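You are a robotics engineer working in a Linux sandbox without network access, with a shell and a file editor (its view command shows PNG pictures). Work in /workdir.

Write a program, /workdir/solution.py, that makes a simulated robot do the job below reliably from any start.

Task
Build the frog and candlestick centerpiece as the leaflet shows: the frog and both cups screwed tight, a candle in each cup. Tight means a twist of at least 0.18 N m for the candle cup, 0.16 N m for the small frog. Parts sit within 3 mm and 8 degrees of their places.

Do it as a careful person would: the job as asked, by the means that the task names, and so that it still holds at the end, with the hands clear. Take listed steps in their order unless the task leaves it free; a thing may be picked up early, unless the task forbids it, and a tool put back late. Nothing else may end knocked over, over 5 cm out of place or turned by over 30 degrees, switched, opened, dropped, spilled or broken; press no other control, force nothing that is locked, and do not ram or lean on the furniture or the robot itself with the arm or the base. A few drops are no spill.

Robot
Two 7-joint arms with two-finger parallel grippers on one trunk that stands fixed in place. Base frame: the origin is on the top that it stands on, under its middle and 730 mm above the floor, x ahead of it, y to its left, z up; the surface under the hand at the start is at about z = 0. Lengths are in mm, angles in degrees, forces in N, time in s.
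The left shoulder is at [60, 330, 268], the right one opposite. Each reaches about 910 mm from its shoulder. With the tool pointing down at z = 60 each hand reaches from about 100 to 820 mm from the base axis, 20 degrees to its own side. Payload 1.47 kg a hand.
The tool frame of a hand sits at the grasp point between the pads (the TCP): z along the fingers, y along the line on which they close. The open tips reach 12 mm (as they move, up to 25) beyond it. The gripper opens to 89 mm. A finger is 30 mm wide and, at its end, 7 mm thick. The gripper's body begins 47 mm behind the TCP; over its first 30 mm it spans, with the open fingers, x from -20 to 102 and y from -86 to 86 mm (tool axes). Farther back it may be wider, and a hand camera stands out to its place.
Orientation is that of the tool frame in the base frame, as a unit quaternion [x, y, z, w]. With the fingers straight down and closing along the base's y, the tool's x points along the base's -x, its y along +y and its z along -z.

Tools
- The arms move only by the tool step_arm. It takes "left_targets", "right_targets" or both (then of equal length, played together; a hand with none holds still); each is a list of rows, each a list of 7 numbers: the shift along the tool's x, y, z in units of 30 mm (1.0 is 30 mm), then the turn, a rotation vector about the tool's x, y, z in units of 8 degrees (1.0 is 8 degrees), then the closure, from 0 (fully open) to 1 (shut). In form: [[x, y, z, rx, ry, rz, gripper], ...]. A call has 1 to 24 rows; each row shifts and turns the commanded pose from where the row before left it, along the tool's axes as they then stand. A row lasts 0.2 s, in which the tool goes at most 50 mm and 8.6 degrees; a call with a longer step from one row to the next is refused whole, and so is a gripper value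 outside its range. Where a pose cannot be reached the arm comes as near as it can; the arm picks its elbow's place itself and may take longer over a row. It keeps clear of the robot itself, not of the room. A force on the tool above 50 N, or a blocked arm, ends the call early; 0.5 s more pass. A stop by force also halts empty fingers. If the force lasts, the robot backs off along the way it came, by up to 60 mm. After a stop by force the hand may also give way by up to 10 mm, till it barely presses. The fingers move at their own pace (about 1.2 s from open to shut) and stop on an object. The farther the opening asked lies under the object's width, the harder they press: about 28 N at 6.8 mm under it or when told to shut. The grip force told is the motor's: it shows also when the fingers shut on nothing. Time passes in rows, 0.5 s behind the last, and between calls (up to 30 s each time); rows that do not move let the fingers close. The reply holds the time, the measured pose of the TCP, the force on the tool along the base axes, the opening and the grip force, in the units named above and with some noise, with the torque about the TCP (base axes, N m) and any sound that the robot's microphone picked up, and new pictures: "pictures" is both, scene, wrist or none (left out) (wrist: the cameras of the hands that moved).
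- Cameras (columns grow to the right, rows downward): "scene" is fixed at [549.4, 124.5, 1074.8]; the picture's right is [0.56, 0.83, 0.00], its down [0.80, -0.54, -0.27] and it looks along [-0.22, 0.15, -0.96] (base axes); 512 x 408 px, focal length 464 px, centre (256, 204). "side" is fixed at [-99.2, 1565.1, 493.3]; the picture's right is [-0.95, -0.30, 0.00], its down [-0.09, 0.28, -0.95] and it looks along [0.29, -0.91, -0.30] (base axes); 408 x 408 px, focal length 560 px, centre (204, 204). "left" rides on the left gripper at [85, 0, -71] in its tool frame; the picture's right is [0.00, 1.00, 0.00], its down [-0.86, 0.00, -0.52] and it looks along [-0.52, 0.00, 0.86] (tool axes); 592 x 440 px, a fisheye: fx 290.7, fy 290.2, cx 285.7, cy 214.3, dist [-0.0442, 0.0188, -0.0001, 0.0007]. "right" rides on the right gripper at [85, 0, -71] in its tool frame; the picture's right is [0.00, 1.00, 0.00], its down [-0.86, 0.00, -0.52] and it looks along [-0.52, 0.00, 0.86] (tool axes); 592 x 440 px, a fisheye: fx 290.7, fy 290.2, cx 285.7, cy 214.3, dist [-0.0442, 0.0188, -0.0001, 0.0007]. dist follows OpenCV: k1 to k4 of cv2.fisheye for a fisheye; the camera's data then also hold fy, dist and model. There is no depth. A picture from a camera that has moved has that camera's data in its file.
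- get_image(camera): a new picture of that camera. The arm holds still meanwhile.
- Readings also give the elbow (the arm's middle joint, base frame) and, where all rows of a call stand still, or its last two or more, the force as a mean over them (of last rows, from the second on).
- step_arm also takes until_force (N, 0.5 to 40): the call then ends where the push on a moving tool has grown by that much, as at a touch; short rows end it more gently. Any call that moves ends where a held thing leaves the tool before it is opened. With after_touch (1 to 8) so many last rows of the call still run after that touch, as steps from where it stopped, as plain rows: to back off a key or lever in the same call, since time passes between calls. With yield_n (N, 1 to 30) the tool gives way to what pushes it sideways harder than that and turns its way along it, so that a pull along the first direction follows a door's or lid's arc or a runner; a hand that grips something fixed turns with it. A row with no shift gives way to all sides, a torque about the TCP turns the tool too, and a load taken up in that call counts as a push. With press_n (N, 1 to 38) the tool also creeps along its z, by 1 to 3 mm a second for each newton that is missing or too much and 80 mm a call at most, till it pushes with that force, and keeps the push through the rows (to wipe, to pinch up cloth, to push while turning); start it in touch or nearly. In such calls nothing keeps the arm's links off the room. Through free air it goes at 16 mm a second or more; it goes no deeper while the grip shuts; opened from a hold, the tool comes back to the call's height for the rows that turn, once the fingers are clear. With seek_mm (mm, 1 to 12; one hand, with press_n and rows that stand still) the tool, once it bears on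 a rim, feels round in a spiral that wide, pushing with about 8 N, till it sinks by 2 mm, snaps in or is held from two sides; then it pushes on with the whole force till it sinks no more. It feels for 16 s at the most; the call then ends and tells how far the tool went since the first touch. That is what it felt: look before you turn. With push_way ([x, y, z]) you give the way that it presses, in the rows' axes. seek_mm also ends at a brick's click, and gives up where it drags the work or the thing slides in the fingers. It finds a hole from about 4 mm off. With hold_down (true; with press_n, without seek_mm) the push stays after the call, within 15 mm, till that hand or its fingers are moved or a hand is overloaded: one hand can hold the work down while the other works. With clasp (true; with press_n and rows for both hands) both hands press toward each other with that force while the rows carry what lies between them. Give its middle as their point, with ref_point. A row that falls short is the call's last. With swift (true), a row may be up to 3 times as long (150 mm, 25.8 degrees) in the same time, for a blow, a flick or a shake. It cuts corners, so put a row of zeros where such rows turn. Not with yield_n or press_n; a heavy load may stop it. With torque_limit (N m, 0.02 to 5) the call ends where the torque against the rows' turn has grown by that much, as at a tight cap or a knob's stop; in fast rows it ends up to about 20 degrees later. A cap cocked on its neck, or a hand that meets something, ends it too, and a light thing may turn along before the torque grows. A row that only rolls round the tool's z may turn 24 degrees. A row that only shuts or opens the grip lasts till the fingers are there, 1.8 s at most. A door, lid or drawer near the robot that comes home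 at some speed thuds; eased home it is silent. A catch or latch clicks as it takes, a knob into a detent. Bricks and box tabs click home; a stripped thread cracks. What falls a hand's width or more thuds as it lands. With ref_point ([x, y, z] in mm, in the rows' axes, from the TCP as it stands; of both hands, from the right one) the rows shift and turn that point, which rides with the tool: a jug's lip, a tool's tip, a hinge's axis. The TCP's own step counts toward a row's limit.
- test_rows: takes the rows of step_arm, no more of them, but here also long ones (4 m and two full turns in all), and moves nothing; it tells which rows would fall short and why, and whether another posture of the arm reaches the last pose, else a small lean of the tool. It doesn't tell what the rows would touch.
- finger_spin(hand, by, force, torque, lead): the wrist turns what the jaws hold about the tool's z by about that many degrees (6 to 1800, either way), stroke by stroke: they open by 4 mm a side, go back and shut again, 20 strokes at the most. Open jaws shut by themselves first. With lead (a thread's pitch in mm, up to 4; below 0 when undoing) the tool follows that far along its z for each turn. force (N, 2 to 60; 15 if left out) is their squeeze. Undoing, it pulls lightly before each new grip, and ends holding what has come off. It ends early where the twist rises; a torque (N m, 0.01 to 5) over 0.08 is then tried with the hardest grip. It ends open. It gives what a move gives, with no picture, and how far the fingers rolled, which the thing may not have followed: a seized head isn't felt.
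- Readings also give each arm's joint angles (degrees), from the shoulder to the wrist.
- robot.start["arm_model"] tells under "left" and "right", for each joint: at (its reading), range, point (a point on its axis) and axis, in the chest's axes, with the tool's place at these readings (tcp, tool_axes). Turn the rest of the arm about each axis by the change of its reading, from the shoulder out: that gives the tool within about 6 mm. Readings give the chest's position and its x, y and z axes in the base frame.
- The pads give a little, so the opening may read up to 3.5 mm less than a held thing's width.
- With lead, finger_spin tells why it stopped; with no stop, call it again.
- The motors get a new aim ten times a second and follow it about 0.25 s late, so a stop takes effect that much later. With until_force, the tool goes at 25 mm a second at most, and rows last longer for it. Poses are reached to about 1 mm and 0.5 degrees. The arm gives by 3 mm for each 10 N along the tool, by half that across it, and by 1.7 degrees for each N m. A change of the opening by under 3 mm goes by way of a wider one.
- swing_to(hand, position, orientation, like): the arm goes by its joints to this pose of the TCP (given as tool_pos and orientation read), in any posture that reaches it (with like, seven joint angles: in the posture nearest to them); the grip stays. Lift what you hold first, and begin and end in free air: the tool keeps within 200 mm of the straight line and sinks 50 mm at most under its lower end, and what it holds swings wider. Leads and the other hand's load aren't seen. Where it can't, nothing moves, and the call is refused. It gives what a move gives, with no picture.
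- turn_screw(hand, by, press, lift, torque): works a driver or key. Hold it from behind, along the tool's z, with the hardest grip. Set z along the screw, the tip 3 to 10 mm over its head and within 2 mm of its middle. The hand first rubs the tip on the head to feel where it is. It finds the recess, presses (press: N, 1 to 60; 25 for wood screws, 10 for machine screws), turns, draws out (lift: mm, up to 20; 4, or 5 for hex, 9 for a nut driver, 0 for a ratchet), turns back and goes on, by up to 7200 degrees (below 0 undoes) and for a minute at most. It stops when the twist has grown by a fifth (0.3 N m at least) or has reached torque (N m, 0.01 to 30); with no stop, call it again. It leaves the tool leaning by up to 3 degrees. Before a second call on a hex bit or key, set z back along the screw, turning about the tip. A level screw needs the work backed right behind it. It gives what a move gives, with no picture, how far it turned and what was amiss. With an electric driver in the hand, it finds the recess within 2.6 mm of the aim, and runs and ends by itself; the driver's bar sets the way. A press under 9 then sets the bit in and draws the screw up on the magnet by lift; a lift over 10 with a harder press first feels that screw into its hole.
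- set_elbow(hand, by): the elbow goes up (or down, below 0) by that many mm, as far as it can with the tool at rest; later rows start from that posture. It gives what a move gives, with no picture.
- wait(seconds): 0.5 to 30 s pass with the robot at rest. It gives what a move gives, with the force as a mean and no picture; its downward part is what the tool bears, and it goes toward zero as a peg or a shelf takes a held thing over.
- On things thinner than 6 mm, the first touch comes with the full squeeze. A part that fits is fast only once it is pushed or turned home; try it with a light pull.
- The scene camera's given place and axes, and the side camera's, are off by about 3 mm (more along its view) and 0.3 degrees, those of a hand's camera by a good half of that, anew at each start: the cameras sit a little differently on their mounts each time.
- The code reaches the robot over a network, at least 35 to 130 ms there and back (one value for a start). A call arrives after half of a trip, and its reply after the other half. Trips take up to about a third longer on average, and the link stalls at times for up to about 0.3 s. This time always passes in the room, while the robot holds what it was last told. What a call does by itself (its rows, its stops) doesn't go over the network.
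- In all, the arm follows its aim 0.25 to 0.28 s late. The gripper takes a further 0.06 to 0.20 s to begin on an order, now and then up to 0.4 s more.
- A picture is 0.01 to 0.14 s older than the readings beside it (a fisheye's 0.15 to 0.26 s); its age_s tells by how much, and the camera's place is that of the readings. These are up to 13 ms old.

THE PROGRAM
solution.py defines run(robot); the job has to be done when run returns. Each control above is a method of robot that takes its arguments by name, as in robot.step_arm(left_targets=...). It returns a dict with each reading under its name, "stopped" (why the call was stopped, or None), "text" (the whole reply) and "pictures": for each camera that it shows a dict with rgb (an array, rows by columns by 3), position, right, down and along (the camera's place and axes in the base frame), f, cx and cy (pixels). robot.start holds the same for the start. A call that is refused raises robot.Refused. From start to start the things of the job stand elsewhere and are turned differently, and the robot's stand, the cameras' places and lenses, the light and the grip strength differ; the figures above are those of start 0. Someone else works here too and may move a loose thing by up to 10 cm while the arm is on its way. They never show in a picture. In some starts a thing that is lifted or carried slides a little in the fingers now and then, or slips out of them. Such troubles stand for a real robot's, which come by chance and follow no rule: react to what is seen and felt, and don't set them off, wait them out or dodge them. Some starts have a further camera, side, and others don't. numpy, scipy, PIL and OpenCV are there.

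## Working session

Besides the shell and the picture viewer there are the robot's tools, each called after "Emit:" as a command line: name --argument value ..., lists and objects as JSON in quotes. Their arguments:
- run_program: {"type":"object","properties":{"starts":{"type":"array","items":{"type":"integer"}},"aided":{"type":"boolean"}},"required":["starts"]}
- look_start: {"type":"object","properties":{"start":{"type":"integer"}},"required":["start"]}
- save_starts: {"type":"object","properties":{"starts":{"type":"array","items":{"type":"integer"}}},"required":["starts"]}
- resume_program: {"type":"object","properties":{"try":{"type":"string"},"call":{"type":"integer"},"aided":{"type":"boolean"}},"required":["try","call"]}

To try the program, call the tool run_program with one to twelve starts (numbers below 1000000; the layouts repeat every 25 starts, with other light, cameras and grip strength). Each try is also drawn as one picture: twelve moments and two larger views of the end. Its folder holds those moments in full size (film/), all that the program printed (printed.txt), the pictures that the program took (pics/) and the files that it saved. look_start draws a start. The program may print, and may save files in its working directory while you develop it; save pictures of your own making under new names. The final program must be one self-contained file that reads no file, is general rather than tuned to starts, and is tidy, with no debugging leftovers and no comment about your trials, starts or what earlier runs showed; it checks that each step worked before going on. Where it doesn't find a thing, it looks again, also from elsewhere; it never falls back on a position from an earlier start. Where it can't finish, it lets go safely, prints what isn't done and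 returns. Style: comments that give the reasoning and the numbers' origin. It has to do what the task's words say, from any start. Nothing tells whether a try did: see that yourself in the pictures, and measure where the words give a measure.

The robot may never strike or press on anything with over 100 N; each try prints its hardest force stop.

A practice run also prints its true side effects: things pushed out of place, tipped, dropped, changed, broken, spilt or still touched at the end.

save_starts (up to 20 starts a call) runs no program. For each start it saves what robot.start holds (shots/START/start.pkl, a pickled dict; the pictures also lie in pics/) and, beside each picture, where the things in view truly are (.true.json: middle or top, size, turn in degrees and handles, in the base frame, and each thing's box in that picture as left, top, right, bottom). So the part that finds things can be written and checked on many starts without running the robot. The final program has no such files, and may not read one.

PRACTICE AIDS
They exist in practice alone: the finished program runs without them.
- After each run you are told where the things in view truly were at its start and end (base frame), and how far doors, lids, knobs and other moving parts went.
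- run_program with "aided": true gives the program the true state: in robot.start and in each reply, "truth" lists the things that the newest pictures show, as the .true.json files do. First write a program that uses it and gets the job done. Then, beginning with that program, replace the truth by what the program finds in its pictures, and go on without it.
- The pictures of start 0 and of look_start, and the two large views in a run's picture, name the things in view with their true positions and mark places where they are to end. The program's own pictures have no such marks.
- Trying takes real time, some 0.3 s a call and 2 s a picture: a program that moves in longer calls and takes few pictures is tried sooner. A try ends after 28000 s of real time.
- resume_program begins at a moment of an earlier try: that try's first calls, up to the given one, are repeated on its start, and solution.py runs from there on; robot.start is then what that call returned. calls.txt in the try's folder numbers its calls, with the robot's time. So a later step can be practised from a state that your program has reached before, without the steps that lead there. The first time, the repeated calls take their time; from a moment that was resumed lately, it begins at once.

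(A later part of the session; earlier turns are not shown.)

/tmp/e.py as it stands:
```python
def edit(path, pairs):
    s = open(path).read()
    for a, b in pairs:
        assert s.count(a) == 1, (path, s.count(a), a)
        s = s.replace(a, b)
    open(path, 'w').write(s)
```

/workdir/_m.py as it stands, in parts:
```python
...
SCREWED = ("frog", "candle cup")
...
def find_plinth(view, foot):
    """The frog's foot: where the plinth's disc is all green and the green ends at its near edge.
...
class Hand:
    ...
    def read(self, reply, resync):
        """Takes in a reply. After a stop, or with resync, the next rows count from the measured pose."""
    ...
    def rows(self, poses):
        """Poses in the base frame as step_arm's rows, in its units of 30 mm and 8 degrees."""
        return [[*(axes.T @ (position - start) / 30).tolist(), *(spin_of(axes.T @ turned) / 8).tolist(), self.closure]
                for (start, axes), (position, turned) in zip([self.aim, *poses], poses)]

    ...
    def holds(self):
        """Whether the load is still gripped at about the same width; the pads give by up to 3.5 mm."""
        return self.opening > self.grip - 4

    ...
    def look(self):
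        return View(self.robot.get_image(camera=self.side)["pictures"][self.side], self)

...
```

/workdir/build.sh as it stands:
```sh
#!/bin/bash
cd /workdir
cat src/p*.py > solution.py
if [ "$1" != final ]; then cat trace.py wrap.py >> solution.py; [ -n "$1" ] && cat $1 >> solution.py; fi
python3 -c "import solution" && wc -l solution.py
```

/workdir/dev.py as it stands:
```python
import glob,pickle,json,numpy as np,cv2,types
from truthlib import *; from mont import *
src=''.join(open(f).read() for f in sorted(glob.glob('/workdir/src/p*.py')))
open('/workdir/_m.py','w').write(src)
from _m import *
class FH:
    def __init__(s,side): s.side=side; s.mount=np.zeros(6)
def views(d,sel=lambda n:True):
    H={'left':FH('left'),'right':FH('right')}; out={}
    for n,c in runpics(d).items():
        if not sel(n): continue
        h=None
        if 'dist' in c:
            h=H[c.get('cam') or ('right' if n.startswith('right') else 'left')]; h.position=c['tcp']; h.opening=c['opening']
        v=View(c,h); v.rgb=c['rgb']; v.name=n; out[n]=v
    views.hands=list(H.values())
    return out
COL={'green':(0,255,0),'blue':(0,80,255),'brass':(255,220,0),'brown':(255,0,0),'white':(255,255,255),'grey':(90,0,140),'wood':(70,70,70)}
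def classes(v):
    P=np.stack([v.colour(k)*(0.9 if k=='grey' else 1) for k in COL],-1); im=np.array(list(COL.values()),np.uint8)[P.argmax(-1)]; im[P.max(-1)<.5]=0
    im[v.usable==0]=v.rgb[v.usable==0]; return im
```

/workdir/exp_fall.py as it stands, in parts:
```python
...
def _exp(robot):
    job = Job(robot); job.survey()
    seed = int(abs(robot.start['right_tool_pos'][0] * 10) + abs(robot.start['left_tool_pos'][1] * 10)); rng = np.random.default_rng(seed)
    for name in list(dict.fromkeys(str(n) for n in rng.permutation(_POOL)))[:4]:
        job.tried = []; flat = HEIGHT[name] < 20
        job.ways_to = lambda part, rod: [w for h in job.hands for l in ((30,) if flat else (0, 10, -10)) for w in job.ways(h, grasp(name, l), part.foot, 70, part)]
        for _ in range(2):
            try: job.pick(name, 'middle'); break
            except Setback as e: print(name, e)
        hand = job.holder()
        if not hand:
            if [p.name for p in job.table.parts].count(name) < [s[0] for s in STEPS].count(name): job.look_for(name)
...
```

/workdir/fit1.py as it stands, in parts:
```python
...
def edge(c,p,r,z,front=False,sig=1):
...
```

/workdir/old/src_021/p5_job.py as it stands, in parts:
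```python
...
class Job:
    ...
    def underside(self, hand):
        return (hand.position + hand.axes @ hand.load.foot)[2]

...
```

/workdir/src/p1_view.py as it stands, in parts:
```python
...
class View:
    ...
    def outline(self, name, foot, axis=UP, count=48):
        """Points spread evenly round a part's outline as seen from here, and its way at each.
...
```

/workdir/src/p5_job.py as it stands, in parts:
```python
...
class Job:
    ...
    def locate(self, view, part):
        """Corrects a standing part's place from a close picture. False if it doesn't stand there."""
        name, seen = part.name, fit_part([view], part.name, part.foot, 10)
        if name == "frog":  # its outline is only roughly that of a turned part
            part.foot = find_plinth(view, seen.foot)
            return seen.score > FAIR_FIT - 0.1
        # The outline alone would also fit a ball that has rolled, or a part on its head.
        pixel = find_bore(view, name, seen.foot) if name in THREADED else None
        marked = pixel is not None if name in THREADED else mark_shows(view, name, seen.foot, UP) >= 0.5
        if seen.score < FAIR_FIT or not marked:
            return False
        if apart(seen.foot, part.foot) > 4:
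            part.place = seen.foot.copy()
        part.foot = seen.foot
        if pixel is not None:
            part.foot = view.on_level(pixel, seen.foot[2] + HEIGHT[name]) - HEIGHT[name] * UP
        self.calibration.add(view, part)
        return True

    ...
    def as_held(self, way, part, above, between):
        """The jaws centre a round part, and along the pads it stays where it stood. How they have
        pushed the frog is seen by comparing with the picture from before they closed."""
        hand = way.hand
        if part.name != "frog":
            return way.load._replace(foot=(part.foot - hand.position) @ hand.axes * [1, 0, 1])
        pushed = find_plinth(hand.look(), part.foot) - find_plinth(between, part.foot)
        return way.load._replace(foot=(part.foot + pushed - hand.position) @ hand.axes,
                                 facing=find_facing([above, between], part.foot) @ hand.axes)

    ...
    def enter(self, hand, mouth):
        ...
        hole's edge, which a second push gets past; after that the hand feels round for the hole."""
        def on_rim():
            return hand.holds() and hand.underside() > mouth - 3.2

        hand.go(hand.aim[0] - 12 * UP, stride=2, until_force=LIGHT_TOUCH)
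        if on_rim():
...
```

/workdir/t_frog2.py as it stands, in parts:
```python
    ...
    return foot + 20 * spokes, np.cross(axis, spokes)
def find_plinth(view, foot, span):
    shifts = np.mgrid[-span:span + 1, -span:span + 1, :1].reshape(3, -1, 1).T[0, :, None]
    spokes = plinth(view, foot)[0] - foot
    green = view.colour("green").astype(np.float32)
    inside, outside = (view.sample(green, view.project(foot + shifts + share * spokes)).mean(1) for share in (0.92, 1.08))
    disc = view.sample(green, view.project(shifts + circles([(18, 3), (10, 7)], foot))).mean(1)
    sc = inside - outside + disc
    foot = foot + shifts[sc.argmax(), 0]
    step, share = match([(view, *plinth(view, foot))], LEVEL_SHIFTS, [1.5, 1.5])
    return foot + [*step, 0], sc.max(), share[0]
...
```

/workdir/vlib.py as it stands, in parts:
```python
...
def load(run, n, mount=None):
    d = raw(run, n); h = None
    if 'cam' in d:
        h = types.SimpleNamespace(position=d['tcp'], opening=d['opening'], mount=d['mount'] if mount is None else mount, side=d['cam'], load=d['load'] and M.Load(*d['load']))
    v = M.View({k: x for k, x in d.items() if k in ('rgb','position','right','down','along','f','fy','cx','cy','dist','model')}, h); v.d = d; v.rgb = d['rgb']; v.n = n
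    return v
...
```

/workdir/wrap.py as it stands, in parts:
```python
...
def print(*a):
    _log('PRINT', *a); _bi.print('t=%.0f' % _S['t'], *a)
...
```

```bash
cd /workdir && grep -n "def find_plinth" -A14 src/*.py; grep -n "def plinth" -A14 src/*.py; cat > t_pl.py <<'E'
from vlib import *
import re,glob,os
run='048_start200'
for n in (56,57):
    v=load(run,n); print(n, M.find_plinth(v,np.array([455.5,507.1,0])))
# statistics of held frogs over all dev logs
for f in sorted(glob.glob('runs/0[34]*/log.txt')):
    for l in open(f):
        m=re.search(r'>> fit \w+\[frog \[([^\]]*)\] ([-\d.]+)\]',l)
        if m: print(f.split('/')[1], m.group(1), end=' | '); break
E
python3 t_pl.py
```

```text
src/p1_view.py:210:def find_plinth(view, foot):
src/p1_view.py-211-    """The frog's foot: where the plinth's disc is all green and the green ends at its near edge.
src/p1_view.py-212-    The search goes 16 mm each way, as far as the frog's body can mislead a fit of its outline."""
src/p1_view.py-213-    shifts = np.mgrid[-16:17, -16:17, :1].reshape(3, -1).T[:, None]
src/p1_view.py-214-    spokes, green = plinth(view, foot)[0] - foot, view.colour("green").astype(np.float32)
src/p1_view.py-215-    inside, beyond, body = (view.sample(green, view.project(foot + shifts + points)).mean(1)
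src/p1_view.py-216-                            for points in (0.92 * spokes, 1.08 * spokes, circles([(18, 3), (10, 7)], 0)))
src/p1_view.py-217-    foot = foot + shifts[np.argmax(inside - beyond + body), 0]
src/p1_view.py-218-    return foot + [*match([(view, *plinth(view, foot))], LEVEL_SHIFTS, [1.5, 1.5])[0], 0]
src/p1_view.py-219-
src/p1_view.py-220-
src/p1_view.py-221-def close_edges(view, name, foot, axis=UP):
src/p1_view.py-222-    """The edges that can be trusted to a millimetre from close by."""
src/p1_view.py-223-    return plinth(view, foot, axis) if name == "frog" else part_edges(view, name, foot, axis)
src/p1_view.py-224-
src/p1_view.py:201:def plinth(view, foot, axis=UP):
src/p1_view.py-202-    """The near half of the frog's round plinth: its one edge that shows whichever way it faces."""
src/p1_view.py-203-    toward = view.position - foot
src/p1_view.py-204-    toward = unit(toward - (toward @ axis) * axis)
src/p1_view.py-205-    angles = np.radians(np.linspace(-80, 80, 33))[:, None]
src/p1_view.py-206-    spokes = np.cos(angles) * toward + np.sin(angles) * np.cross(axis, toward)
src/p1_view.py-207-    return foot + KINDS["frog"].profile[0][0] * spokes, np.cross(axis, spokes)
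src/p1_view.py-208-
src/p1_view.py-209-
src/p1_view.py-210-def find_plinth(view, foot):
src/p1_view.py-211-    """The frog's foot: where the plinth's disc is all green and the green ends at its near edge.
src/p1_view.py-212-    The search goes 16 mm each way, as far as the frog's body can mislead a fit of its outline."""
src/p1_view.py-213-    shifts = np.mgrid[-16:17, -16:17, :1].reshape(3, -1).T[:, None]
src/p1_view.py-214-    spokes, green = plinth(view, foot)[0] - foot, view.colour("green").astype(np.float32)
src/p1_view.py-215-    inside, beyond, body = (view.sample(green, view.project(foot + shifts + points)).mean(1)
56 [445.79182533 522.14424886   0.        ]
57 [443.86618176 508.15091138   0.        ]
030_start37 -0.2 -0.3 26.2 | 030_start38  0.2  1.5 25.8 | 030_start39  0.4 -0.5 25.4 | 030_start40 -1.2 -0.  26.  | 030_start41 -0.1  0.3 26.4 | 030_start42 -0.1  1.5 25.6 | 030_start43  0.1 -0.8 26.5 | 030_start44  0.1  0.7 26.1 | 030_start45 -0.3 -0.4 25.6 | 030_start46 -0.5  0.9 26.2 | 030_start47 -0.1  1.3 26.3 | 030_start48  0.2  1.4 25.8 | 040_start14  0.1 -0.  26.  | 040_start43  0.6 -0.9 26.1 | 040_start46  0.3  1.1 25.  | 040_start49  0.4 -0.4 25.9 | 040_start50  0.3  0.4 25.8 | 040_start51  1.2  0.6 25.3 | 040_start52 -0.1  1.2 25.8 | 040_start53 -0.1 -0.2 24.9 | 040_start54 -0.4 -1.  25.5 | 040_start55 -0.3  0.8 26.3 | 040_start56  0.4  1.  25.8 | 040_start57 -0.4  0.6 26.2 | 041_start58 -1.  -0.1 25.7 | 041_start59  0.4  1.2 25.1 | 041_start60 -1.6 -0.  25.8 | 041_start61  0.2  1.1 25.6 | 041_start62 -0.9  0.5 27.  | 041_start63 -0.4  1.1 25.1 | 041_start64 -0.2 -0.7 25.5 | 041_start65 -1.1 -0.2 25.9 | 041_start66 -0.   1.1 26.2 | 041_start67 -1.   1.6 25.8 | 041_start68 -0.3  2.  25.9 | 043_start33  0.1 -0.  25.6 | 043_start35 -0.5 -0.3 25.7 | 043_start58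 -0.1 -0.9 26.2 | 043_start60 -0.7 -0.6 25.7 | 043_start62 -0.5 -0.1 25.5 | 043_start65  0.2  0.7 25.1 | 044_start33  0.6 -0.  25.7 | 044_start46 -0.2  0.6 26.3 | 044_start47 -0.2  0.9 25.6 | 044_start51 -0.8  0.5 26.  | 044_start52  0.4  0.7 25.1 | 044_start56 -0.2  0.7 25.4 | 044_start66 -0.2  0.7 25.5 | 044_start68 -0.   0.2 25.4 | 045_start62 -0.3  0.2 25.5 | 045_start70  0.4  0.5 25.4 | 045_start71  0.3  0.2 25.8 | 045_start72  0.3  0.9 25.7 | 045_start73  0.1  0.8 25.7 | 045_start75  0.   0.2 25.4 | 045_start76  0.1  0.5 25.  | 045_start77  0.1  0.8 26.  | 045_start78 -0.8  0.2 25.9 | 045_start79 -0.5 -0.7 26.1 | 045_start80 -0.   0.4 24.8 | 048_start200  8.4 14.8 24.8 | 048_start93  0.8  0.5 25.4 | 048_start96 -0.7  0.8 25.6 | 048_start99 -0.7 -0.5 24.9 | 
```

```bash
cd /workdir && python3 - <<'E'
import sys; sys.path.insert(0,'/tmp')
from e import edit
edit('src/p1_view.py', [('''def find_plinth(view, foot):
    """The frog's foot: where the plinth's disc is all green and the green ends at its near edge.
    The search goes 16 mm each way, as far as the frog's body can mislead a fit of its outline."""
    shifts = np.mgrid[-16:17, -16:17, :1].reshape(3, -1).T[:, None]
''','''def find_plinth(view, foot, span):
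    """The frog's foot: where the plinth's disc is all green and the green ends at its near edge."""
    shifts = np.mgrid[-span:span + 1, -span:span + 1, :1].reshape(3, -1).T[:, None]
''')])
edit('src/p5_job.py', [('''        if name == "frog":  # its outline is only roughly that of a turned part
            part.foot = find_plinth(view, seen.foot)
''','''        if name == "frog":  # its outline is only roughly that of a turned part, which misleads by up to 16 mm
            part.foot = find_plinth(view, seen.foot, 16)
'''),
('''        pushed the frog is seen by comparing with the picture from before they closed."""''','''        pushed the frog (3 mm at most) is seen by comparing with the picture from before they closed."""'''),
('find_plinth(hand.look(), part.foot) - find_plinth(between, part.foot)','find_plinth(hand.look(), part.foot, 3) - find_plinth(between, part.foot, 3)')])
E
grep -n find_plinth src/*.py
cat > t_pl.py <<'E'
from vlib import *
import re,glob,os
np.set_printoptions(precision=1,suppress=True)
D=[]
for f in sorted(glob.glob('runs/04*/log.txt')):
    run=f.split('/')[1]
    for l in open(f):
        m=re.search(r'still_there pic(\d+) Part\(frog \[([^\]]*)\] [\d.]+\) -> True',l)
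        if m:
            n=int(m.group(1)); foot=np.array([*map(float,m.group(2).split()),0])
            try: a,b=load(run,n),load(run,n+1)
            except Exception as e: continue
            if b.d['by']!='as_held': continue
            r=[M.find_plinth(b,foot,s)-M.find_plinth(a,foot,s) for s in (16,3)]
            D.append(np.linalg.norm(r[0]-r[1]))
            if D[-1]>0.3 or np.linalg.norm(r[0])>2: print(run,n,r[0],r[1], M.find_plinth(a,foot,16)-foot)
print(len(D),np.median(D))
E
python3 t_pl.py
```

```text
src/p1_view.py:210:def find_plinth(view, foot, span):
src/p5_job.py:289:            part.foot = find_plinth(view, seen.foot, 16)
src/p5_job.py:429:        pushed = find_plinth(hand.look(), part.foot, 3) - find_plinth(between, part.foot, 3)
044_start51 25 [ 0.4 -2.2  0. ] [ 0.4 -2.2  0. ] [ 0.  -0.7  0. ]
044_start52 25 [ 1.7 -1.3  0. ] [ 1.7 -1.3  0. ] [0.8 0.2 0. ]
044_start56 25 [-2.1 -0.2  0. ] [-2.1 -0.2  0. ] [-0.5  0.4  0. ]
045_start77 49 [ 1.9 -1.1  0. ] [ 1.9 -1.1  0. ] [-0.1  0.5  0. ]
048_start200 56 [ -1.9 -14.    0. ] [-0.3  0.3  0. ] [-9.7 15.   0. ]
34 0.0
```

```bash
cd /workdir && sed -n 180,210p runs/047_start96/calls.txt | cut -c1-260; python3 plib.py 047_start96 | sed -n 38,52p; cat plib.py; cat t_slide2.py
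```

```text
180 264.7 s step_arm
181 265.8 s step_arm
182 268.4 s step_arm
183 269.7 s step_arm
184 271.9 s step_arm
185 272.0 s get_image
186 273.1 s step_arm
187 273.3 s test_rows
188 276.0 s step_arm
189 277.9 s step_arm
190 278.0 s get_image
191 282.2 s step_arm
192 283.1 s step_arm
193 283.9 s step_arm
194 284.8 s step_arm
195 285.6 s step_arm
196 285.7 s get_image
197 287.7 s step_arm
198 287.9 s get_image
199 288.8 s step_arm
200 290.4 s step_arm
201 291.9 s step_arm
202 292.0 s test_rows
203 295.1 s step_arm
204 296.6 s step_arm
205 296.7 s get_image
206 299.4 s step_arm
207 300.2 s step_arm
208 301.1 s step_arm
209 301.9 s step_arm
210 302.8 s step_arm
from vlib import *
import json, sys
CA=np.array([[0, 1, 0], [-0.856, 0, -0.517], [-0.517, 0, 0.856]])
def listing(run):
    for f in sorted(glob.glob('runs/%s/pics/*.json'%run)):
        d=json.load(open(f))
        if 'dist' not in d: continue
        A=np.array([d['right'],d['down'],d['along']]); T=A.T@CA; tcp=np.array(d['position'])-T@[85,0,-71]
        yield f.split('/')[-1][:-5],tcp,T,d
def pview(run,n,opening=60,mount=np.zeros(6)):
    for name,tcp,T,d in listing(run):
        if int(name.split('_')[0])==n:
            d=dict(d); d['rgb']=cv2.imread('runs/%s/pics/%s.png'%(run,name))[...,::-1].copy()
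            v=M.View(d,types.SimpleNamespace(position=tcp,opening=opening,mount=mount)); v.rgb=d['rgb']; v.n=n; return v
if __name__=='__main__':
    run=sys.argv[1]
    if len(sys.argv)==2:
        print(' | '.join('%s %s y%.0f l%.0f'%(n[:5],np.round(t).astype(int),np.degrees(np.arctan2(T[1,0],T[0,0])),np.degrees(np.arccos(min(1,-T[2,2])))) for n,t,T,d in list(listing(run))[24:]))
    else:
        ns=[int(a) for a in sys.argv[2:]]
        sheet([lab(pview(run,n).rgb,str(n)) for n in ns],'view/s.png',3)
from vlib import *
import os, sys
from multiprocessing import Pool
def job(run):
    L=open('runs/%s/log.txt'%run).read().split('\n'); out=[]
    for i,l in enumerate(L):
        m=re.search(r'= track pic(\d+) ',l)
        if not m: continue
        t=re.search(r'TRUE in hand .*?\[(.*?)\] tilt (\w+)',L[i-1])
        try: v=load(run,int(m[1]))
        except Exception as e: continue
        ld=v.hand.load
        if ld is None: continue
        down=-M.up_at(ld.lean); axis=-v.tool@down
        nominal=M.grasp(ld.name,ld.lean).foot
        slid=(ld.foot-nominal)@down
        foot0=ld.foot-slid*down if abs(slid)>1.8 else ld.foot
        new=ld.foot
        s=re.search(r'SLID pic\d+ \[.*?\] \[(.*?)\]',L[i-2]) if t else None
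        if s: new=np.array(s[1].split(),float)
        true=None if not t else (np.array(t[1].split(),float)+new-foot0)
        fits=[]
        for drop in range(-12,28,4):
            e=M.close_edges(v,ld.name,v.tcp+v.tool@(foot0+drop*down),axis)
            step,share=M.match([(v,*e)],[M.shift(-axis),M.shift(v.tool[:,1])],[2.2,1.5])
            fits.append((share[0],drop+step[0]))
        out.append((run,int(m[1]),ld.name,true,down,np.array(fits),t and t[2]))
    return out
if __name__=='__main__':
    runs=sorted(os.path.basename(r) for p in ('037','038','039','040','041','043','045') for r in glob.glob('runs/%s_*'%p) if os.path.exists(r+'/log.txt'))
    with Pool(4) as p: rows=sum(p.map(job,runs),[])
    pickle.dump(rows,open('/tmp/slide.pkl','wb')); print(len(rows))
```

```bash
cd /workdir && cat src/p4_hand.py | sed -n 1,260p; sed -n 1,70p src/p0_head.py
```

```text
# ------------------------------------------------------------------------------------- the arms

MOST_TWIST = 130  # the last joint ends at 175, and the elbow's swing adds up to 40 to it


class Setback(Exception):
    """A move did not go as planned; the step is begun afresh."""


def tool_axes(yaw, lean=0.0):
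    """The tool's axes with its camera toward yaw; a lean tips the wrist that way too."""
    return turn("z", yaw + 180) @ turn("y", -lean) @ DOWN


def up_at(lean):
    """The upward direction in the frame of a tool with this lean."""
    return tool_axes(0, lean).T @ UP


def wide(name):
    """An opening with 7 mm to spare on each side; the frog's head juts out by 6 mm more."""
    return 2 * (RADIUS[name] + 7 + 6 * (name == "frog"))


def blend(start, end, stride):
    """Poses along a straight move, at most stride mm and 8 degrees apart."""
    rotation = spin_of(start[1].T @ end[1])
    count = max(1, int(np.ceil(max(np.linalg.norm(end[0] - start[0]) / stride, np.linalg.norm(rotation) / 8.01))))
    return [(start[0] + share * (end[0] - start[0]), start[1] @ spin(share * rotation))
            for share in np.arange(1, count + 1) / count]


class Hand:
    """One arm. aim is its commanded pose, from which the rows of the next call count."""

    def __init__(self, robot, side):
        self.robot, self.side, self.shoulder = robot, side, SHOULDERS[side]
        self.outward = np.sign(self.shoulder[1])
        self.mount, self.load, self.grip = np.zeros(6), None, 0
        self.read(robot.start, resync=True)
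        self.closure = 1 - min(self.opening / 89, 1)

    def read(self, reply, resync):
        """Takes in a reply. After a stop, or with resync, the next rows count from the measured pose."""
        self.position, self.elbow, self.joints = (np.array(reply[f"{self.side}_{key}"])
                                                  for key in ("tool_pos", "elbow", "joint angles"))
        self.twist = self.outward * self.joints[6]  # the arms are mirror images
        self.axes = Rotation.from_quat(reply[f"{self.side}_orientation"]).as_matrix()
        self.opening, self.pinch, self.torque = (reply[f"{self.side}_{key}"]
                                                 for key in ("opening", "finger_force", "torque"))
        troubles = [words for words in ("out of reach", "leant on something") if words in reply["text"]]
        self.stopped = reply["stopped"] or ", ".join(troubles)
        if resync or self.stopped:
            self.aim = self.position, self.axes

    def rows(self, poses):
        """Poses in the base frame as step_arm's rows, in its units of 30 mm and 8 degrees."""
        return [[*(axes.T @ (position - start) / 30).tolist(), *(spin_of(axes.T @ turned) / 8).tolist(), self.closure]
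                for (start, axes), (position, turned) in zip([self.aim, *poses], poses)]

    def follow(self, poses, **options):
        """Moves through the poses. True if a touch, or anything else, ended the move early."""
        poses = blend(self.aim, poses[0], 46) + poses[1:]  # a row may go 50 mm, and a call has 24
        for first in range(0, len(poses), 24):
            some = poses[first:first + 24]
            reply = self.robot.step_arm(**{f"{self.side}_targets": self.rows(some)}, pictures="none", **options)
            self.aim = some[-1]
            # After these, as after a stop, the arm takes its measured pose for the commanded one.
            self.read(reply, resync="press_n" in options or "yield_n" in options)
            if self.stopped:
                return True
        return False

    def go(self, position, axes=None, stride=45, rest=0, **options):
        """A straight move. Two rows of rest let the arm stop before a picture, which is 0.26 s old."""
        end = position, self.aim[1] if axes is None else axes
        return self.follow(blend(self.aim, end, stride) + [end] * rest, **options)

    def rise(self, height):
        """Straight up to at least this height, with the fingers down."""
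        position, axes = self.aim
        if position[2] < height - 5 or axes[2, 2] > -np.cos(np.radians(2)):
            self.go(position + max(height - position[2], 0) * UP, tool_axes(bearing(axes[:, 0])))

    def settle(self, position, axes, within=0.4, **options):
        """A move ends up to 4 mm off; a few small corrections bring that under half a millimetre."""
        for _ in range(4):
            error, twist = self.position - position, spin_of(axes.T @ self.axes)
            if np.abs(error).max() < within and np.abs(twist).max() < 0.6:
                break
            self.aim = position + 0.7 * error, axes @ spin(0.7 * twist)
            if self.go(position, axes, **options):
                return True
        self.aim = position, axes
        return False

    def raise_elbow(self):
        """The arm picks its elbow's place itself, and move by move lets it sink to one side."""
        aim, wrist = self.aim, self.position - WRIST * self.axes[:, 2]
        if abs((self.elbow - self.shoulder) @ heading(bearing(wrist - self.shoulder) + 90)) > 40:
            self.read(self.robot.set_elbow(hand=self.side, by=400), resync=False)
            self.aim = aim

    def open_to(self, opening):
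        """Sets the opening for the moves to come."""
        self.closure = float(np.clip(1 - opening / 89, 0, 1))

    def fingers(self, opening):
        """Moves the fingers now."""
        self.open_to(opening)
        self.follow([self.aim])

    def squeeze(self):
        self.fingers(0)
        self.grip = self.opening

    def let_go(self):
        self.fingers(max(wide(self.load.name), self.opening))
        self.load = None

    def holds(self):
        """Whether the load is still gripped at about the same width; the pads give by up to 3.5 mm."""
        return self.opening > self.grip - 4

    def underside(self):
        """Height of the load's foot."""
        return (self.position + self.axes @ self.load.foot)[2]

    def look(self):
        return View(self.robot.get_image(camera=self.side)["pictures"][self.side], self)

    def round_shoulder(self, azimuth, radius, height, twist):
        """A pose with the fingers down; twist 0 has the camera facing away from the shoulder."""
        return self.shoulder + radius * heading(azimuth) + height * UP, tool_axes(azimuth + twist)

    def polar(self, pose):
        """The inverse of round_shoulder."""
        azimuth = bearing(pose[0] - self.shoulder)
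        return np.array([azimuth, apart(pose[0], self.shoulder), pose[0][2], wrap(bearing(pose[1][:, 0]) - azimuth)])

    def arc(self, end, pace=1.0):
        """Poses round the shoulder to an upright pose, so that the wrist never passes close to it
        and the last joint turns the way that it can. A pace over 1 turns the wrist late."""
        first, last = self.polar(self.aim), self.polar(end)
        first[3] = self.twist + wrap(first[3] - self.twist)
        shares = np.linspace(0, 1, 200)[:, None]
        path = first + np.column_stack([shares, shares, shares, shares ** pace]) * (last - first)
        places = self.shoulder + path[:, 1:2] * heading(path[:, 0]) + path[:, 2:3] * UP
        places[:, 0] = np.minimum(places[:, 0], max(self.aim[0][0], end[0][0], 450))  # short of the leaflets
        yaws = path[:, 0] + path[:, 3]
        # Spread the rows evenly, at nine tenths of the 50 mm and 8.6 degrees that one may take.
        effort = np.maximum(np.linalg.norm(np.diff(places, axis=0), axis=1) / 45, np.abs(np.diff(yaws)) / 7.5)
        effort = np.cumsum([0, *effort])
        marks = np.linspace(0, effort[-1], int(effort[-1]) + 2)[1:]
        rows = np.column_stack([np.interp(marks, effort, column) for column in (*places.T, yaws)])
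        return [(row[:3], tool_axes(row[3])) for row in rows]

    def gates(self, hovers, height):
        """Places at carrying height near these ones, that the arm can swing through freely: within
        its reach (see reaches), short of the wall's sill, and ahead of the camera pole."""
        out = (hovers - self.shoulder) * [1, 1, 0]
        farthest = 70 + np.sqrt(650 ** 2 - (height + 12) ** 2)
        gates = self.shoulder + np.clip(np.linalg.norm(out, axis=1, keepdims=True), 240, farthest) * unit(out)
        gates[:, 0] = np.clip(gates[:, 0], np.where(np.abs(gates[:, 1]) < 200, 130, -np.inf), 560)
        return gates + np.maximum(hovers[:, 2:], height) * UP

    def reaches(self, positions, axes):
        """By test_rows, the wrist (280 mm behind the TCP) must stay 205 mm from the shoulder's axis,
        and the joint before it (76 mm inboard) within 650 mm of the shoulder, which is 268 mm high.
        Nor can it go more than 27 degrees behind the shoulder."""
        wrist = positions - 280 * axes[..., 2] - self.shoulder
        radius = np.hypot(wrist[..., 0], wrist[..., 1])
        return (radius > 205) & (np.hypot(radius - 76, wrist[..., 2] - 268) < 650) & (wrist[..., 0] > -0.45 * radius)

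    def can_follow(self, poses):
        return "every row" in self.robot.test_rows(**{f"{self.side}_targets": self.rows(poses)})["text"]
"""Builds the frog and candlestick centerpiece with two arms and their wrist cameras.

The table is surveyed once; then each part is looked at from close by, gripped, carried to
its rod, felt onto it and checked. Whatever goes wrong on the way raises a Setback, after which
the hand backs out, looks again and takes the step up from where things really are.
Lengths are in mm, angles in degrees, forces in N, torques in N m.
"""
from collections import namedtuple
from contextlib import contextmanager, suppress
from functools import cache

import cv2
import numpy as np
from scipy.optimize import least_squares, linear_sum_assignment
from scipy.spatial.transform import Rotation

# ------------------------------------------------------------------------------------ the kit

Kind = namedtuple("Kind", "colour profile width reach")


def ball_profile(radius, height):
    """Outline of a ball that is cut flat at both ends of its bore."""
    return [(np.sqrt(radius ** 2 - (z - height / 2) ** 2), z) for z in np.linspace(0, height, 7)]


# profile: (radius, height) corners of the turned outline, measured on close-up pictures.
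# width: where the pads meet the part. reach: how high over the part's underside the finger tips
# end. Flat parts need all the depth there is; balls and the vase are held round their widest
# girth; the stem by its straight neck, as the jaws would squeeze its cone out; cups and candles
# high enough for the tips to clear the pan and the cup below them.
KINDS = {
    "finial foot": Kind("green", [(28, 0), (28, 8), (15, 13), (15, 17)], 56, 1.5),
    "tapered stem": Kind("green", [(16, 0), (16, 3), (10.5, 17), (10.5, 22)], 21, 13),
    "finial collar": Kind("green", [(14, 0), (18, 4), (18, 6), (13, 10)], 36, 1.5),
    "finial ball": Kind("green", ball_profile(28, 50), 56, 11),
    "frog": Kind("green", [(20, 0), (20, 7), (21, 20), (17, 42), (9, 56)], 40.5, 1.5),
    "round foot": Kind("white", [(25, 0), (25, 7), (11.5, 14), (11.5, 18)], 50, 1.5),
    "ball bead": Kind("brown", ball_profile(17, 29), 34, 3),
    "vase spindle": Kind("white", [(10, 0), (16, 7), (17.5, 15), (16, 24), (9, 42), (12, 48), (12, 52)], 35, 4),
    "spacer ring": Kind("brass", [(16, 0), (17, 1.5), (17, 7), (15.5, 9)], 34, 1.5),
    "spool spindle": Kind("blue", [(15, 0), (15, 5), (9, 15), (15, 25), (15, 30)], 30, 1.5),
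    "drip pan": Kind("brass", [(14, 0), (25, 6), (25, 10), (24, 11)], 50, 1.5),
    "candle cup": Kind("brass", [(15.5, 0), (15.5, 31), (16.5, 32), (16.5, 34)], 31, 6),
    "candle": Kind("white", [(9.5, 0), (11, 3), (11, 78), (10, 80)], 22, 40),
}
HEIGHT = {name: kind.profile[-1][1] for name, kind in KINDS.items()}
RADIUS = {name: max(r for r, _ in kind.profile) for name, kind in KINDS.items()}
SCREWED = ("frog", "candle cup")
THREADED = tuple(name for name in KINDS if name not in (*SCREWED, "candle"))  # these slide down a rod
TWO_WAY = ("finial collar", "finial ball", "ball bead", "spacer ring", "spool spindle")  # both ends alike
BORE = {name: 3.6 for name in THREADED} | {"candle cup": 11.5}  # radius of the hole on top

# The base, its rods and the cup's socket, measured like the parts.
BASE_SIZE = (300, 90, 22)
ROD_RADIUS = 2.7
CUP_DEPTH = 21
RODS = {"tall": (105, 179.5), "middle": (0, 128), "short": (-105, 140)}  # along the base, tip height

# The leaflet's steps 2 to 10, in its order.
STEPS = (
    [(name, "middle") for name in ("finial foot", "tapered stem", "finial collar", "finial ball", "frog")]
    + [(name, "tall") for name in ("round foot", "ball bead", "vase spindle", "spacer ring",
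                                   "spool spindle", "drip pan")]
    + [(name, "short") for name in ("round foot", "vase spindle", "ball bead", "drip pan")]
    + [("candle cup", "tall"), ("candle cup", "short"), ("candle", "short"), ("candle", "tall")]
)

# ----------------------------------------------------------------------------------- geometry
```

```bash
cd /workdir && sed -n 140,180p runs/047_start96/calls.txt | tr '\n' '|'; grep -n "go down" runs/047_start96/printed.txt; cat > t_ent.py <<'E'
import re,glob,numpy as np,collections
H=collections.Counter(); rows=[]
for f in sorted(glob.glob('runs/04*/log.txt')):
    L=open(f).read().split('\n')
    for i,l in enumerate(L):
        m=re.search(r'= enter \w+\[([a-z ]+) \[([^\]]*)\] ([-\d.]+)\] ([\d.]+) -> (\w+)',l)
        if not m or m[1] in('frog','candle cup'): continue
        j=i-1
        while '= track' not in L[j]: j-=1
        foot=np.array(m[2].split(),float); lean=np.radians(float(m[3])); mouth=float(m[4])
        seq=[]
        for k in range(j+1,i):
            p=re.search(r'step (.*?) \[([^\]]*)\] F',L[k])
            if p and ('n=6 until' in p[1] or 'yield' in p[1] or 'seek' in p[1]): seq.append((float(p[2].split()[2]),'stopped' in L[k]))
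        z0=[re.search(r'\[([^\]]*)\] F',x) for x in L[j-6:j]]; z0=[float(x[1].split()[2]) for x in z0 if x][-1]
        off=foot[2]*np.cos(lean)+foot[0]*np.sin(lean)
        rows.append((f.split('/')[1],m[1],[(round(z-off-mouth,1),s) for z,s in seq]))
print(len(rows))
first=np.array([r[2][0][0] for r in rows if r[2][0][1]]); print('first push stopped',len(first),np.histogram(first,np.arange(-9,5))[0])
sec=np.array([r[2][1][0] for r in rows if len(r[2])>1]); print('second',len(sec),np.histogram(sec,np.arange(-9,5))[0])
print([r for r in rows if r[2][-1][1] and -6.5<r[2][-1][0]<-3.2])
print([r for r in rows if len(r[2])>2])
print('unstopped', np.percentile([r[2][0][0] for r in rows if not r[2][0][1]],[0,1,50,99,100]))
E
python3 t_ent.py
```

```text
140 209.6 s get_image|141 211.1 s step_arm|142 211.3 s test_rows|143 214.4 s step_arm|144 217.0 s step_arm|145 217.1 s get_image|146 220.8 s step_arm|147 221.8 s step_arm|148 222.7 s step_arm|149 223.5 s step_arm|150 223.6 s get_image|151 225.6 s step_arm|152 226.5 s step_arm|153 228.0 s step_arm|154 229.6 s step_arm|155 229.8 s test_rows|156 232.0 s step_arm|157 233.5 s step_arm|158 233.6 s get_image|159 236.3 s step_arm|160 237.2 s step_arm|161 238.0 s step_arm|162 238.8 s step_arm|163 239.7 s step_arm|164 239.8 s get_image|165 241.9 s step_arm|166 244.1 s step_arm|167 245.3 s step_arm|168 246.9 s step_arm|169 247.9 s step_arm|170 248.1 s test_rows|171 250.6 s step_arm|172 252.0 s step_arm|173 252.2 s get_image|174 254.9 s step_arm|175 255.7 s step_arm|176 256.6 s step_arm|177 256.7 s get_image|178 258.1 s step_arm|179 259.4 s step_arm|180 264.7 s step_arm|1:finial ball: the finial ball does not go down
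589
first push stopped 190 [ 1  4  3  2  3 11 27 68 61  7  1  2  0]
second 168 [20 51 12  0  0  1 10 40 28  4  1  1  0]
[('040_start49', 'drip pan', [(np.float64(-4.9), True)]), ('040_start54', 'tapered stem', [(np.float64(-3.6), True)]), ('040_start56', 'candle', [(np.float64(-3.3), True)]), ('041_start58', 'drip pan', [(np.float64(-3.5), True)]), ('041_start60', 'candle', [(np.float64(-1.6), True), (np.float64(-3.6), True)]), ('041_start61', 'finial collar', [(np.float64(-3.5), True)]), ('041_start63', 'round foot', [(np.float64(-5.4), True)]), ('041_start63', 'candle', [(np.float64(-3.4), True)]), ('045_start62', 'spool spindle', [(np.float64(-3.7), True)]), ('045_start73', 'ball bead', [(np.float64(-3.8), True)]), ('045_start79', 'candle', [(np.float64(-5.8), True)]), ('048_start200', 'round foot', [(np.float64(-4.1), True)]), ('048_start200', 'drip pan', [(np.float64(-4.0), True)]), ('048_start99', 'round foot', [(np.float64(-4.6), True)])]
[('040_start43', 'finial foot', [(np.float64(1.3), True), (np.float64(-0.0), True), (np.float64(-71.1), False)]), ('040_start43', 'spool spindle', [(np.float64(-1.6), True), (np.float64(-1.5), True), (np.float64(-49.4), True)]), ('040_start49', 'round foot', [(np.float64(-1.5), True), (np.float64(-1.6), True), (np.float64(-71.0), False)]), ('040_start50', 'round foot', [(np.float64(-1.5), True), (np.float64(-1.3), True), (np.float64(-70.9), False)]), ('040_start50', 'ball bead', [(np.float64(-1.1), True), (np.float64(-1.4), True), (np.float64(-68.6), False)]), ('040_start51', 'candle', [(np.float64(-0.4), True), (np.float64(-0.4), True), (np.float64(-21.3), True)]), ('040_start52', 'finial collar', [(np.float64(0.1), True), (np.float64(-0.1), True), (np.float64(-67.1), True)]), ('040_start52', 'finial ball', [(np.float64(-0.6), True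), (np.float64(-0.9), True), (np.float64(-57.2), True)]), ('040_start52', 'spacer ring', [(np.float64(-1.8), True), (np.float64(-1.8), True), (np.float64(-58.5), True)]), ('040_start53', 'finial collar', [(np.float64(-0.1), True), (np.float64(-0.1), True), (np.float64(-67.2), False)]), ('040_start54', 'spacer ring', [(np.float64(-1.6), True), (np.float64(-1.6), True), (np.float64(-58.8), True)]), ('040_start54', 'drip pan', [(np.float64(-1.0), True), (np.float64(-1.3), True), (np.float64(-19.5), True)]), ('040_start55', 'finial foot', [(np.float64(-0.6), True), (np.float64(-1.0), True), (np.float64(-72.6), False)]), ('040_start55', 'finial collar', [(np.float64(-0.8), True), (np.float64(-0.5), True), (np.float64(-67.6), False)]), ('040_start55', 'finial ball', [(np.float64(-0.1), True), (np.float64(-0.1), True), (np.float64(-57.1), True)]), ('040_start55', 'candle', [(np.float64(-1.6), True), (np.float64(-1.9), True), (np.float64(-21.4), False)]), ('040_start56', 'finial ball', [(np.float64(-0.2), True), (np.float64(-1.4), True), (np.float64(-57.2), True)]), ('040_start56', 'round foot', [(np.float64(-1.1), True), (np.float64(-1.2), True), (np.float64(-13.0), True)]), ('040_start56', 'drip pan', [(np.float64(-1.1), True), (np.float64(-1.1), True), (np.float64(-19.0), True)]), ('040_start57', 'finial collar', [(np.float64(-0.3), True), (np.float64(-0.4), True), (np.float64(-67.3), False)]), ('040_start57', 'round foot', [(np.float64(-0.6), True), (np.float64(-0.9), True), (np.float64(-10.1), True)]), ('041_start58', 'finial foot', [(np.float64(-0.4), True), (np.float64(-0.5), True), (np.float64(-71.6), False)]), ('041_start58', 'vase spindle', [(np.float64(-0.5), True), (np.float64(-1.7), True), (np.float64(-12.7), True)]), ('041_start58', 'candle', [(np.float64(-2.3), True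), (np.float64(-2.4), True), (np.float64(-21.0), True)]), ('041_start60', 'finial foot', [(np.float64(-0.4), True), (np.float64(-0.3), True), (np.float64(-72.9), False)]), ('041_start60', 'tapered stem', [(np.float64(2.1), True), (np.float64(1.3), True), (np.float64(-78.0), False)]), ('041_start60', 'vase spindle', [(np.float64(-0.4), True), (np.float64(-1.4), True), (np.float64(-64.6), False)]), ('041_start60', 'spool spindle', [(np.float64(-1.4), True), (np.float64(-1.4), True), (np.float64(-49.5), True)]), ('041_start60', 'vase spindle', [(np.float64(-0.6), True), (np.float64(-1.0), True), (np.float64(-60.3), False)]), ('041_start60', 'drip pan', [(np.float64(-0.8), True), (np.float64(-1.2), True), (np.float64(-18.9), True)]), ('041_start60', 'candle', [(np.float64(0.0), True), (np.float64(-0.4), True), (np.float64(-19.2), False)]), ('041_start61', 'spool spindle', [(np.float64(-1.8), True), (np.float64(-2.0), True), (np.float64(-48.4), True)]), ('041_start62', 'finial ball', [(np.float64(-0.1), True), (np.float64(-0.9), True), (np.float64(-56.9), True)]), ('041_start64', 'round foot', [(np.float64(-1.5), True), (np.float64(-1.5), True), (np.float64(-70.7), False)]), ('041_start65', 'finial foot', [(np.float64(-0.2), True), (np.float64(-0.4), True), (np.float64(-68.6), True)]), ('041_start65', 'ball bead', [(np.float64(-1.3), True), (np.float64(-1.8), True), (np.float64(-48.3), True)]), ('041_start66', 'vase spindle', [(np.float64(-1.7), True), (np.float64(-2.0), True), (np.float64(-75.1), True)]), ('041_start67', 'round foot', [(np.float64(-0.7), True), (np.float64(-0.8), True), (np.float64(-74.0), False)]), ('041_start67', 'vase spindle', [(np.float64(-1.3), True), (np.float64(-1.1), True), (np.float64(-74.0), True)]), ('041_start68', 'finial foot', [(np.float64(-1.6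), True), (np.float64(-1.9), True), (np.float64(-82.5), False)]), ('041_start68', 'tapered stem', [(np.float64(-1.4), True), (np.float64(-1.8), True), (np.float64(-81.7), False)]), ('041_start68', 'vase spindle', [(np.float64(-1.4), True), (np.float64(-1.5), True), (np.float64(-69.0), False)]), ('045_start62', 'tapered stem', [(np.float64(-0.2), True), (np.float64(-0.8), True), (np.float64(-74.5), False)]), ('045_start62', 'finial collar', [(np.float64(-0.4), True), (np.float64(-0.3), True), (np.float64(-67.4), True)]), ('045_start62', 'round foot', [(np.float64(-0.5), True), (np.float64(-0.8), True), (np.float64(-72.9), False)]), ('045_start62', 'drip pan', [(np.float64(-0.9), True), (np.float64(-0.9), True), (np.float64(-18.8), True)]), ('045_start62', 'candle', [(np.float64(-2.5), True), (np.float64(-2.5), True), (np.float64(-21.2), True)]), ('045_start70', 'finial foot', [(np.float64(-0.6), True), (np.float64(-0.6), True), (np.float64(-69.7), False)]), ('045_start70', 'vase spindle', [(np.float64(-2.1), True), (np.float64(-2.3), True), (np.float64(-75.8), True)]), ('045_start70', 'round foot', [(np.float64(-1.1), True), (np.float64(-1.2), True), (np.float64(-69.8), False)]), ('045_start70', 'candle', [(np.float64(-3.0), True), (np.float64(-2.6), True), (np.float64(-21.1), True)]), ('045_start71', 'finial collar', [(np.float64(-0.6), True), (np.float64(-0.7), True), (np.float64(-67.2), True)]), ('045_start71', 'spool spindle', [(np.float64(-1.1), True), (np.float64(-1.2), True), (np.float64(-49.5), True)]), ('045_start72', 'finial foot', [(np.float64(2.2), True), (np.float64(2.0), True), (np.float64(-63.4), True)]), ('045_start72', 'finial collar', [(np.float64(-1.4), True), (np.float64(-1.5), True), (np.float64(-68.5), False)]), ('045_start72', 'round foot', [(np.float64(-0.9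), True), (np.float64(-1.2), True), (np.float64(-72.1), False)]), ('045_start72', 'vase spindle', [(np.float64(-2.0), True), (np.float64(-2.1), True), (np.float64(-74.6), True)]), ('045_start72', 'round foot', [(np.float64(-1.4), True), (np.float64(-1.6), True), (np.float64(-68.3), False)]), ('045_start72', 'drip pan', [(np.float64(-1.2), True), (np.float64(-1.5), True), (np.float64(-19.1), True)]), ('045_start72', 'candle', [(np.float64(-1.7), True), (np.float64(-1.8), True), (np.float64(-21.2), True)]), ('045_start73', 'round foot', [(np.float64(-1.1), True), (np.float64(-1.1), True), (np.float64(-73.6), False)]), ('045_start75', 'finial foot', [(np.float64(-0.3), True), (np.float64(-0.4), True), (np.float64(-68.2), False)]), ('045_start75', 'finial ball', [(np.float64(-0.1), True), (np.float64(-0.3), True), (np.float64(-56.9), True)]), ('045_start75', 'vase spindle', [(np.float64(-1.7), True), (np.float64(-2.1), True), (np.float64(-75.1), True)]), ('045_start75', 'round foot', [(np.float64(-1.6), True), (np.float64(-1.6), True), (np.float64(-70.1), False)]), ('045_start76', 'finial foot', [(np.float64(0.1), True), (np.float64(0.0), True), (np.float64(-68.1), False)]), ('045_start77', 'finial foot', [(np.float64(-1.2), True), (np.float64(-1.2), True), (np.float64(-75.5), False)]), ('045_start78', 'finial foot', [(np.float64(-0.3), True), (np.float64(-0.3), True), (np.float64(-71.2), False)]), ('045_start78', 'round foot', [(np.float64(-1.4), True), (np.float64(-1.5), True), (np.float64(-71.2), False)]), ('045_start79', 'tapered stem', [(np.float64(-0.5), True), (np.float64(-0.9), True), (np.float64(-60.5), False)]), ('045_start79', 'candle', [(np.float64(-0.8), True), (np.float64(-1.5), True), (np.float64(-21.2), True)]), ('045_start80', 'round foot', [(np.float64(-1.4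), True), (np.float64(-1.6), True), (np.float64(-71.0), False)]), ('045_start80', 'vase spindle', [(np.float64(-1.2), True), (np.float64(-2.1), True), (np.float64(-74.3), True)]), ('048_start200', 'vase spindle', [(np.float64(-1.7), True), (np.float64(-2.1), True), (np.float64(-75.4), True)]), ('048_start200', 'spacer ring', [(np.float64(-1.8), True), (np.float64(-1.8), True), (np.float64(-58.6), True)]), ('048_start200', 'ball bead', [(np.float64(-1.3), True), (np.float64(-1.3), True), (np.float64(-47.8), True)]), ('048_start93', 'finial ball', [(np.float64(-0.4), True), (np.float64(-1.0), True), (np.float64(-57.2), True)]), ('048_start93', 'round foot', [(np.float64(0.1), True), (np.float64(0.1), True), (np.float64(-75.6), False)]), ('048_start93', 'drip pan', [(np.float64(-1.3), True), (np.float64(-1.9), True), (np.float64(-19.1), True)]), ('048_start93', 'candle', [(np.float64(-2.2), True), (np.float64(-2.5), True), (np.float64(-21.3), True)]), ('048_start96', 'finial ball', [(np.float64(0.4), True), (np.float64(0.4), True), (np.float64(-57.0), True)]), ('048_start99', 'tapered stem', [(np.float64(-0.5), True), (np.float64(-0.6), True), (np.float64(-57.6), False)]), ('048_start99', 'ball bead', [(np.float64(-1.5), True), (np.float64(-1.4), True), (np.float64(-48.0), True)]), ('048_start99', 'candle', [(np.float64(-2.1), True), (np.float64(-2.4), True), (np.float64(-21.2), False)])]
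unstopped [-10.     -9.5    -8.     -6.398  -5.6  ]
```

```bash
cd /workdir && python3 - <<'E'
import sys; sys.path.insert(0,'/tmp')
from e import edit
edit('src/p5_job.py', [('''        def on_rim():
            return hand.holds() and hand.underside() > mouth - 3.2
''','''        def on_rim():
            # A touch on the rim reads up to 3 mm deep. A thread begins just beyond that; other parts go on.
            return hand.holds() and hand.underside() > mouth - (3.2 if hand.load.name in SCREWED else 5)
''')])
s=open('exp_fall.py').read()
s=s.replace("list(dict.fromkeys(str(n) for n in rng.permutation(_POOL)))[:4]","['frog','frog']")
open('exp_fall_frog.py','w').write(s)
E
grep -n "frog" runs/048_start99/log.txt | cut -c1-200 | head -14; ./build.sh exp_fall_frog.py
```

```text
191: 176  247.7 >> do_step frog middle (real 358)
192: 176  247.7 >> pick frog middle 
196: 180  251.3   = locate pic44 Part(frog [410.4 152. ] 0.68) -> True
202: 186  258.6   = still_there pic45 Part(frog [408.6 151.3] 0.68) -> True
209: 192  266.1 PRINT the frog has slipped
210: 192  266.1 >> look_for frog 
214: 198  276.9   = find_stray <<run_path>.Table object at 0x7f2ed7779e80> (pic47, pic48, pic49) frog [407.9 152.1  28.1] -> Part(frog [429.5  77.8] 0.93)
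215: 198  276.9 >> pick frog middle 
220: 203  292.2   = locate pic50 Part(frog [429.5  77.8] 0.93) -> True
224: 207  297.9   = still_there pic51 Part(frog [429.2  79.6] 0.93) -> True
230: 212  304.6 >> set_down left[frog [-9.3  1.5 27. ] -10.0] middle 
241: 222  321.6 >> pick frog middle 
247: 228  336.3   = locate pic53 Part(frog [192.1 -19.2] 0.00) -> True
253: 234  343.8   = still_there pic54 Part(frog [193.7 -20.2] 0.00) -> True
1957 solution.py
```

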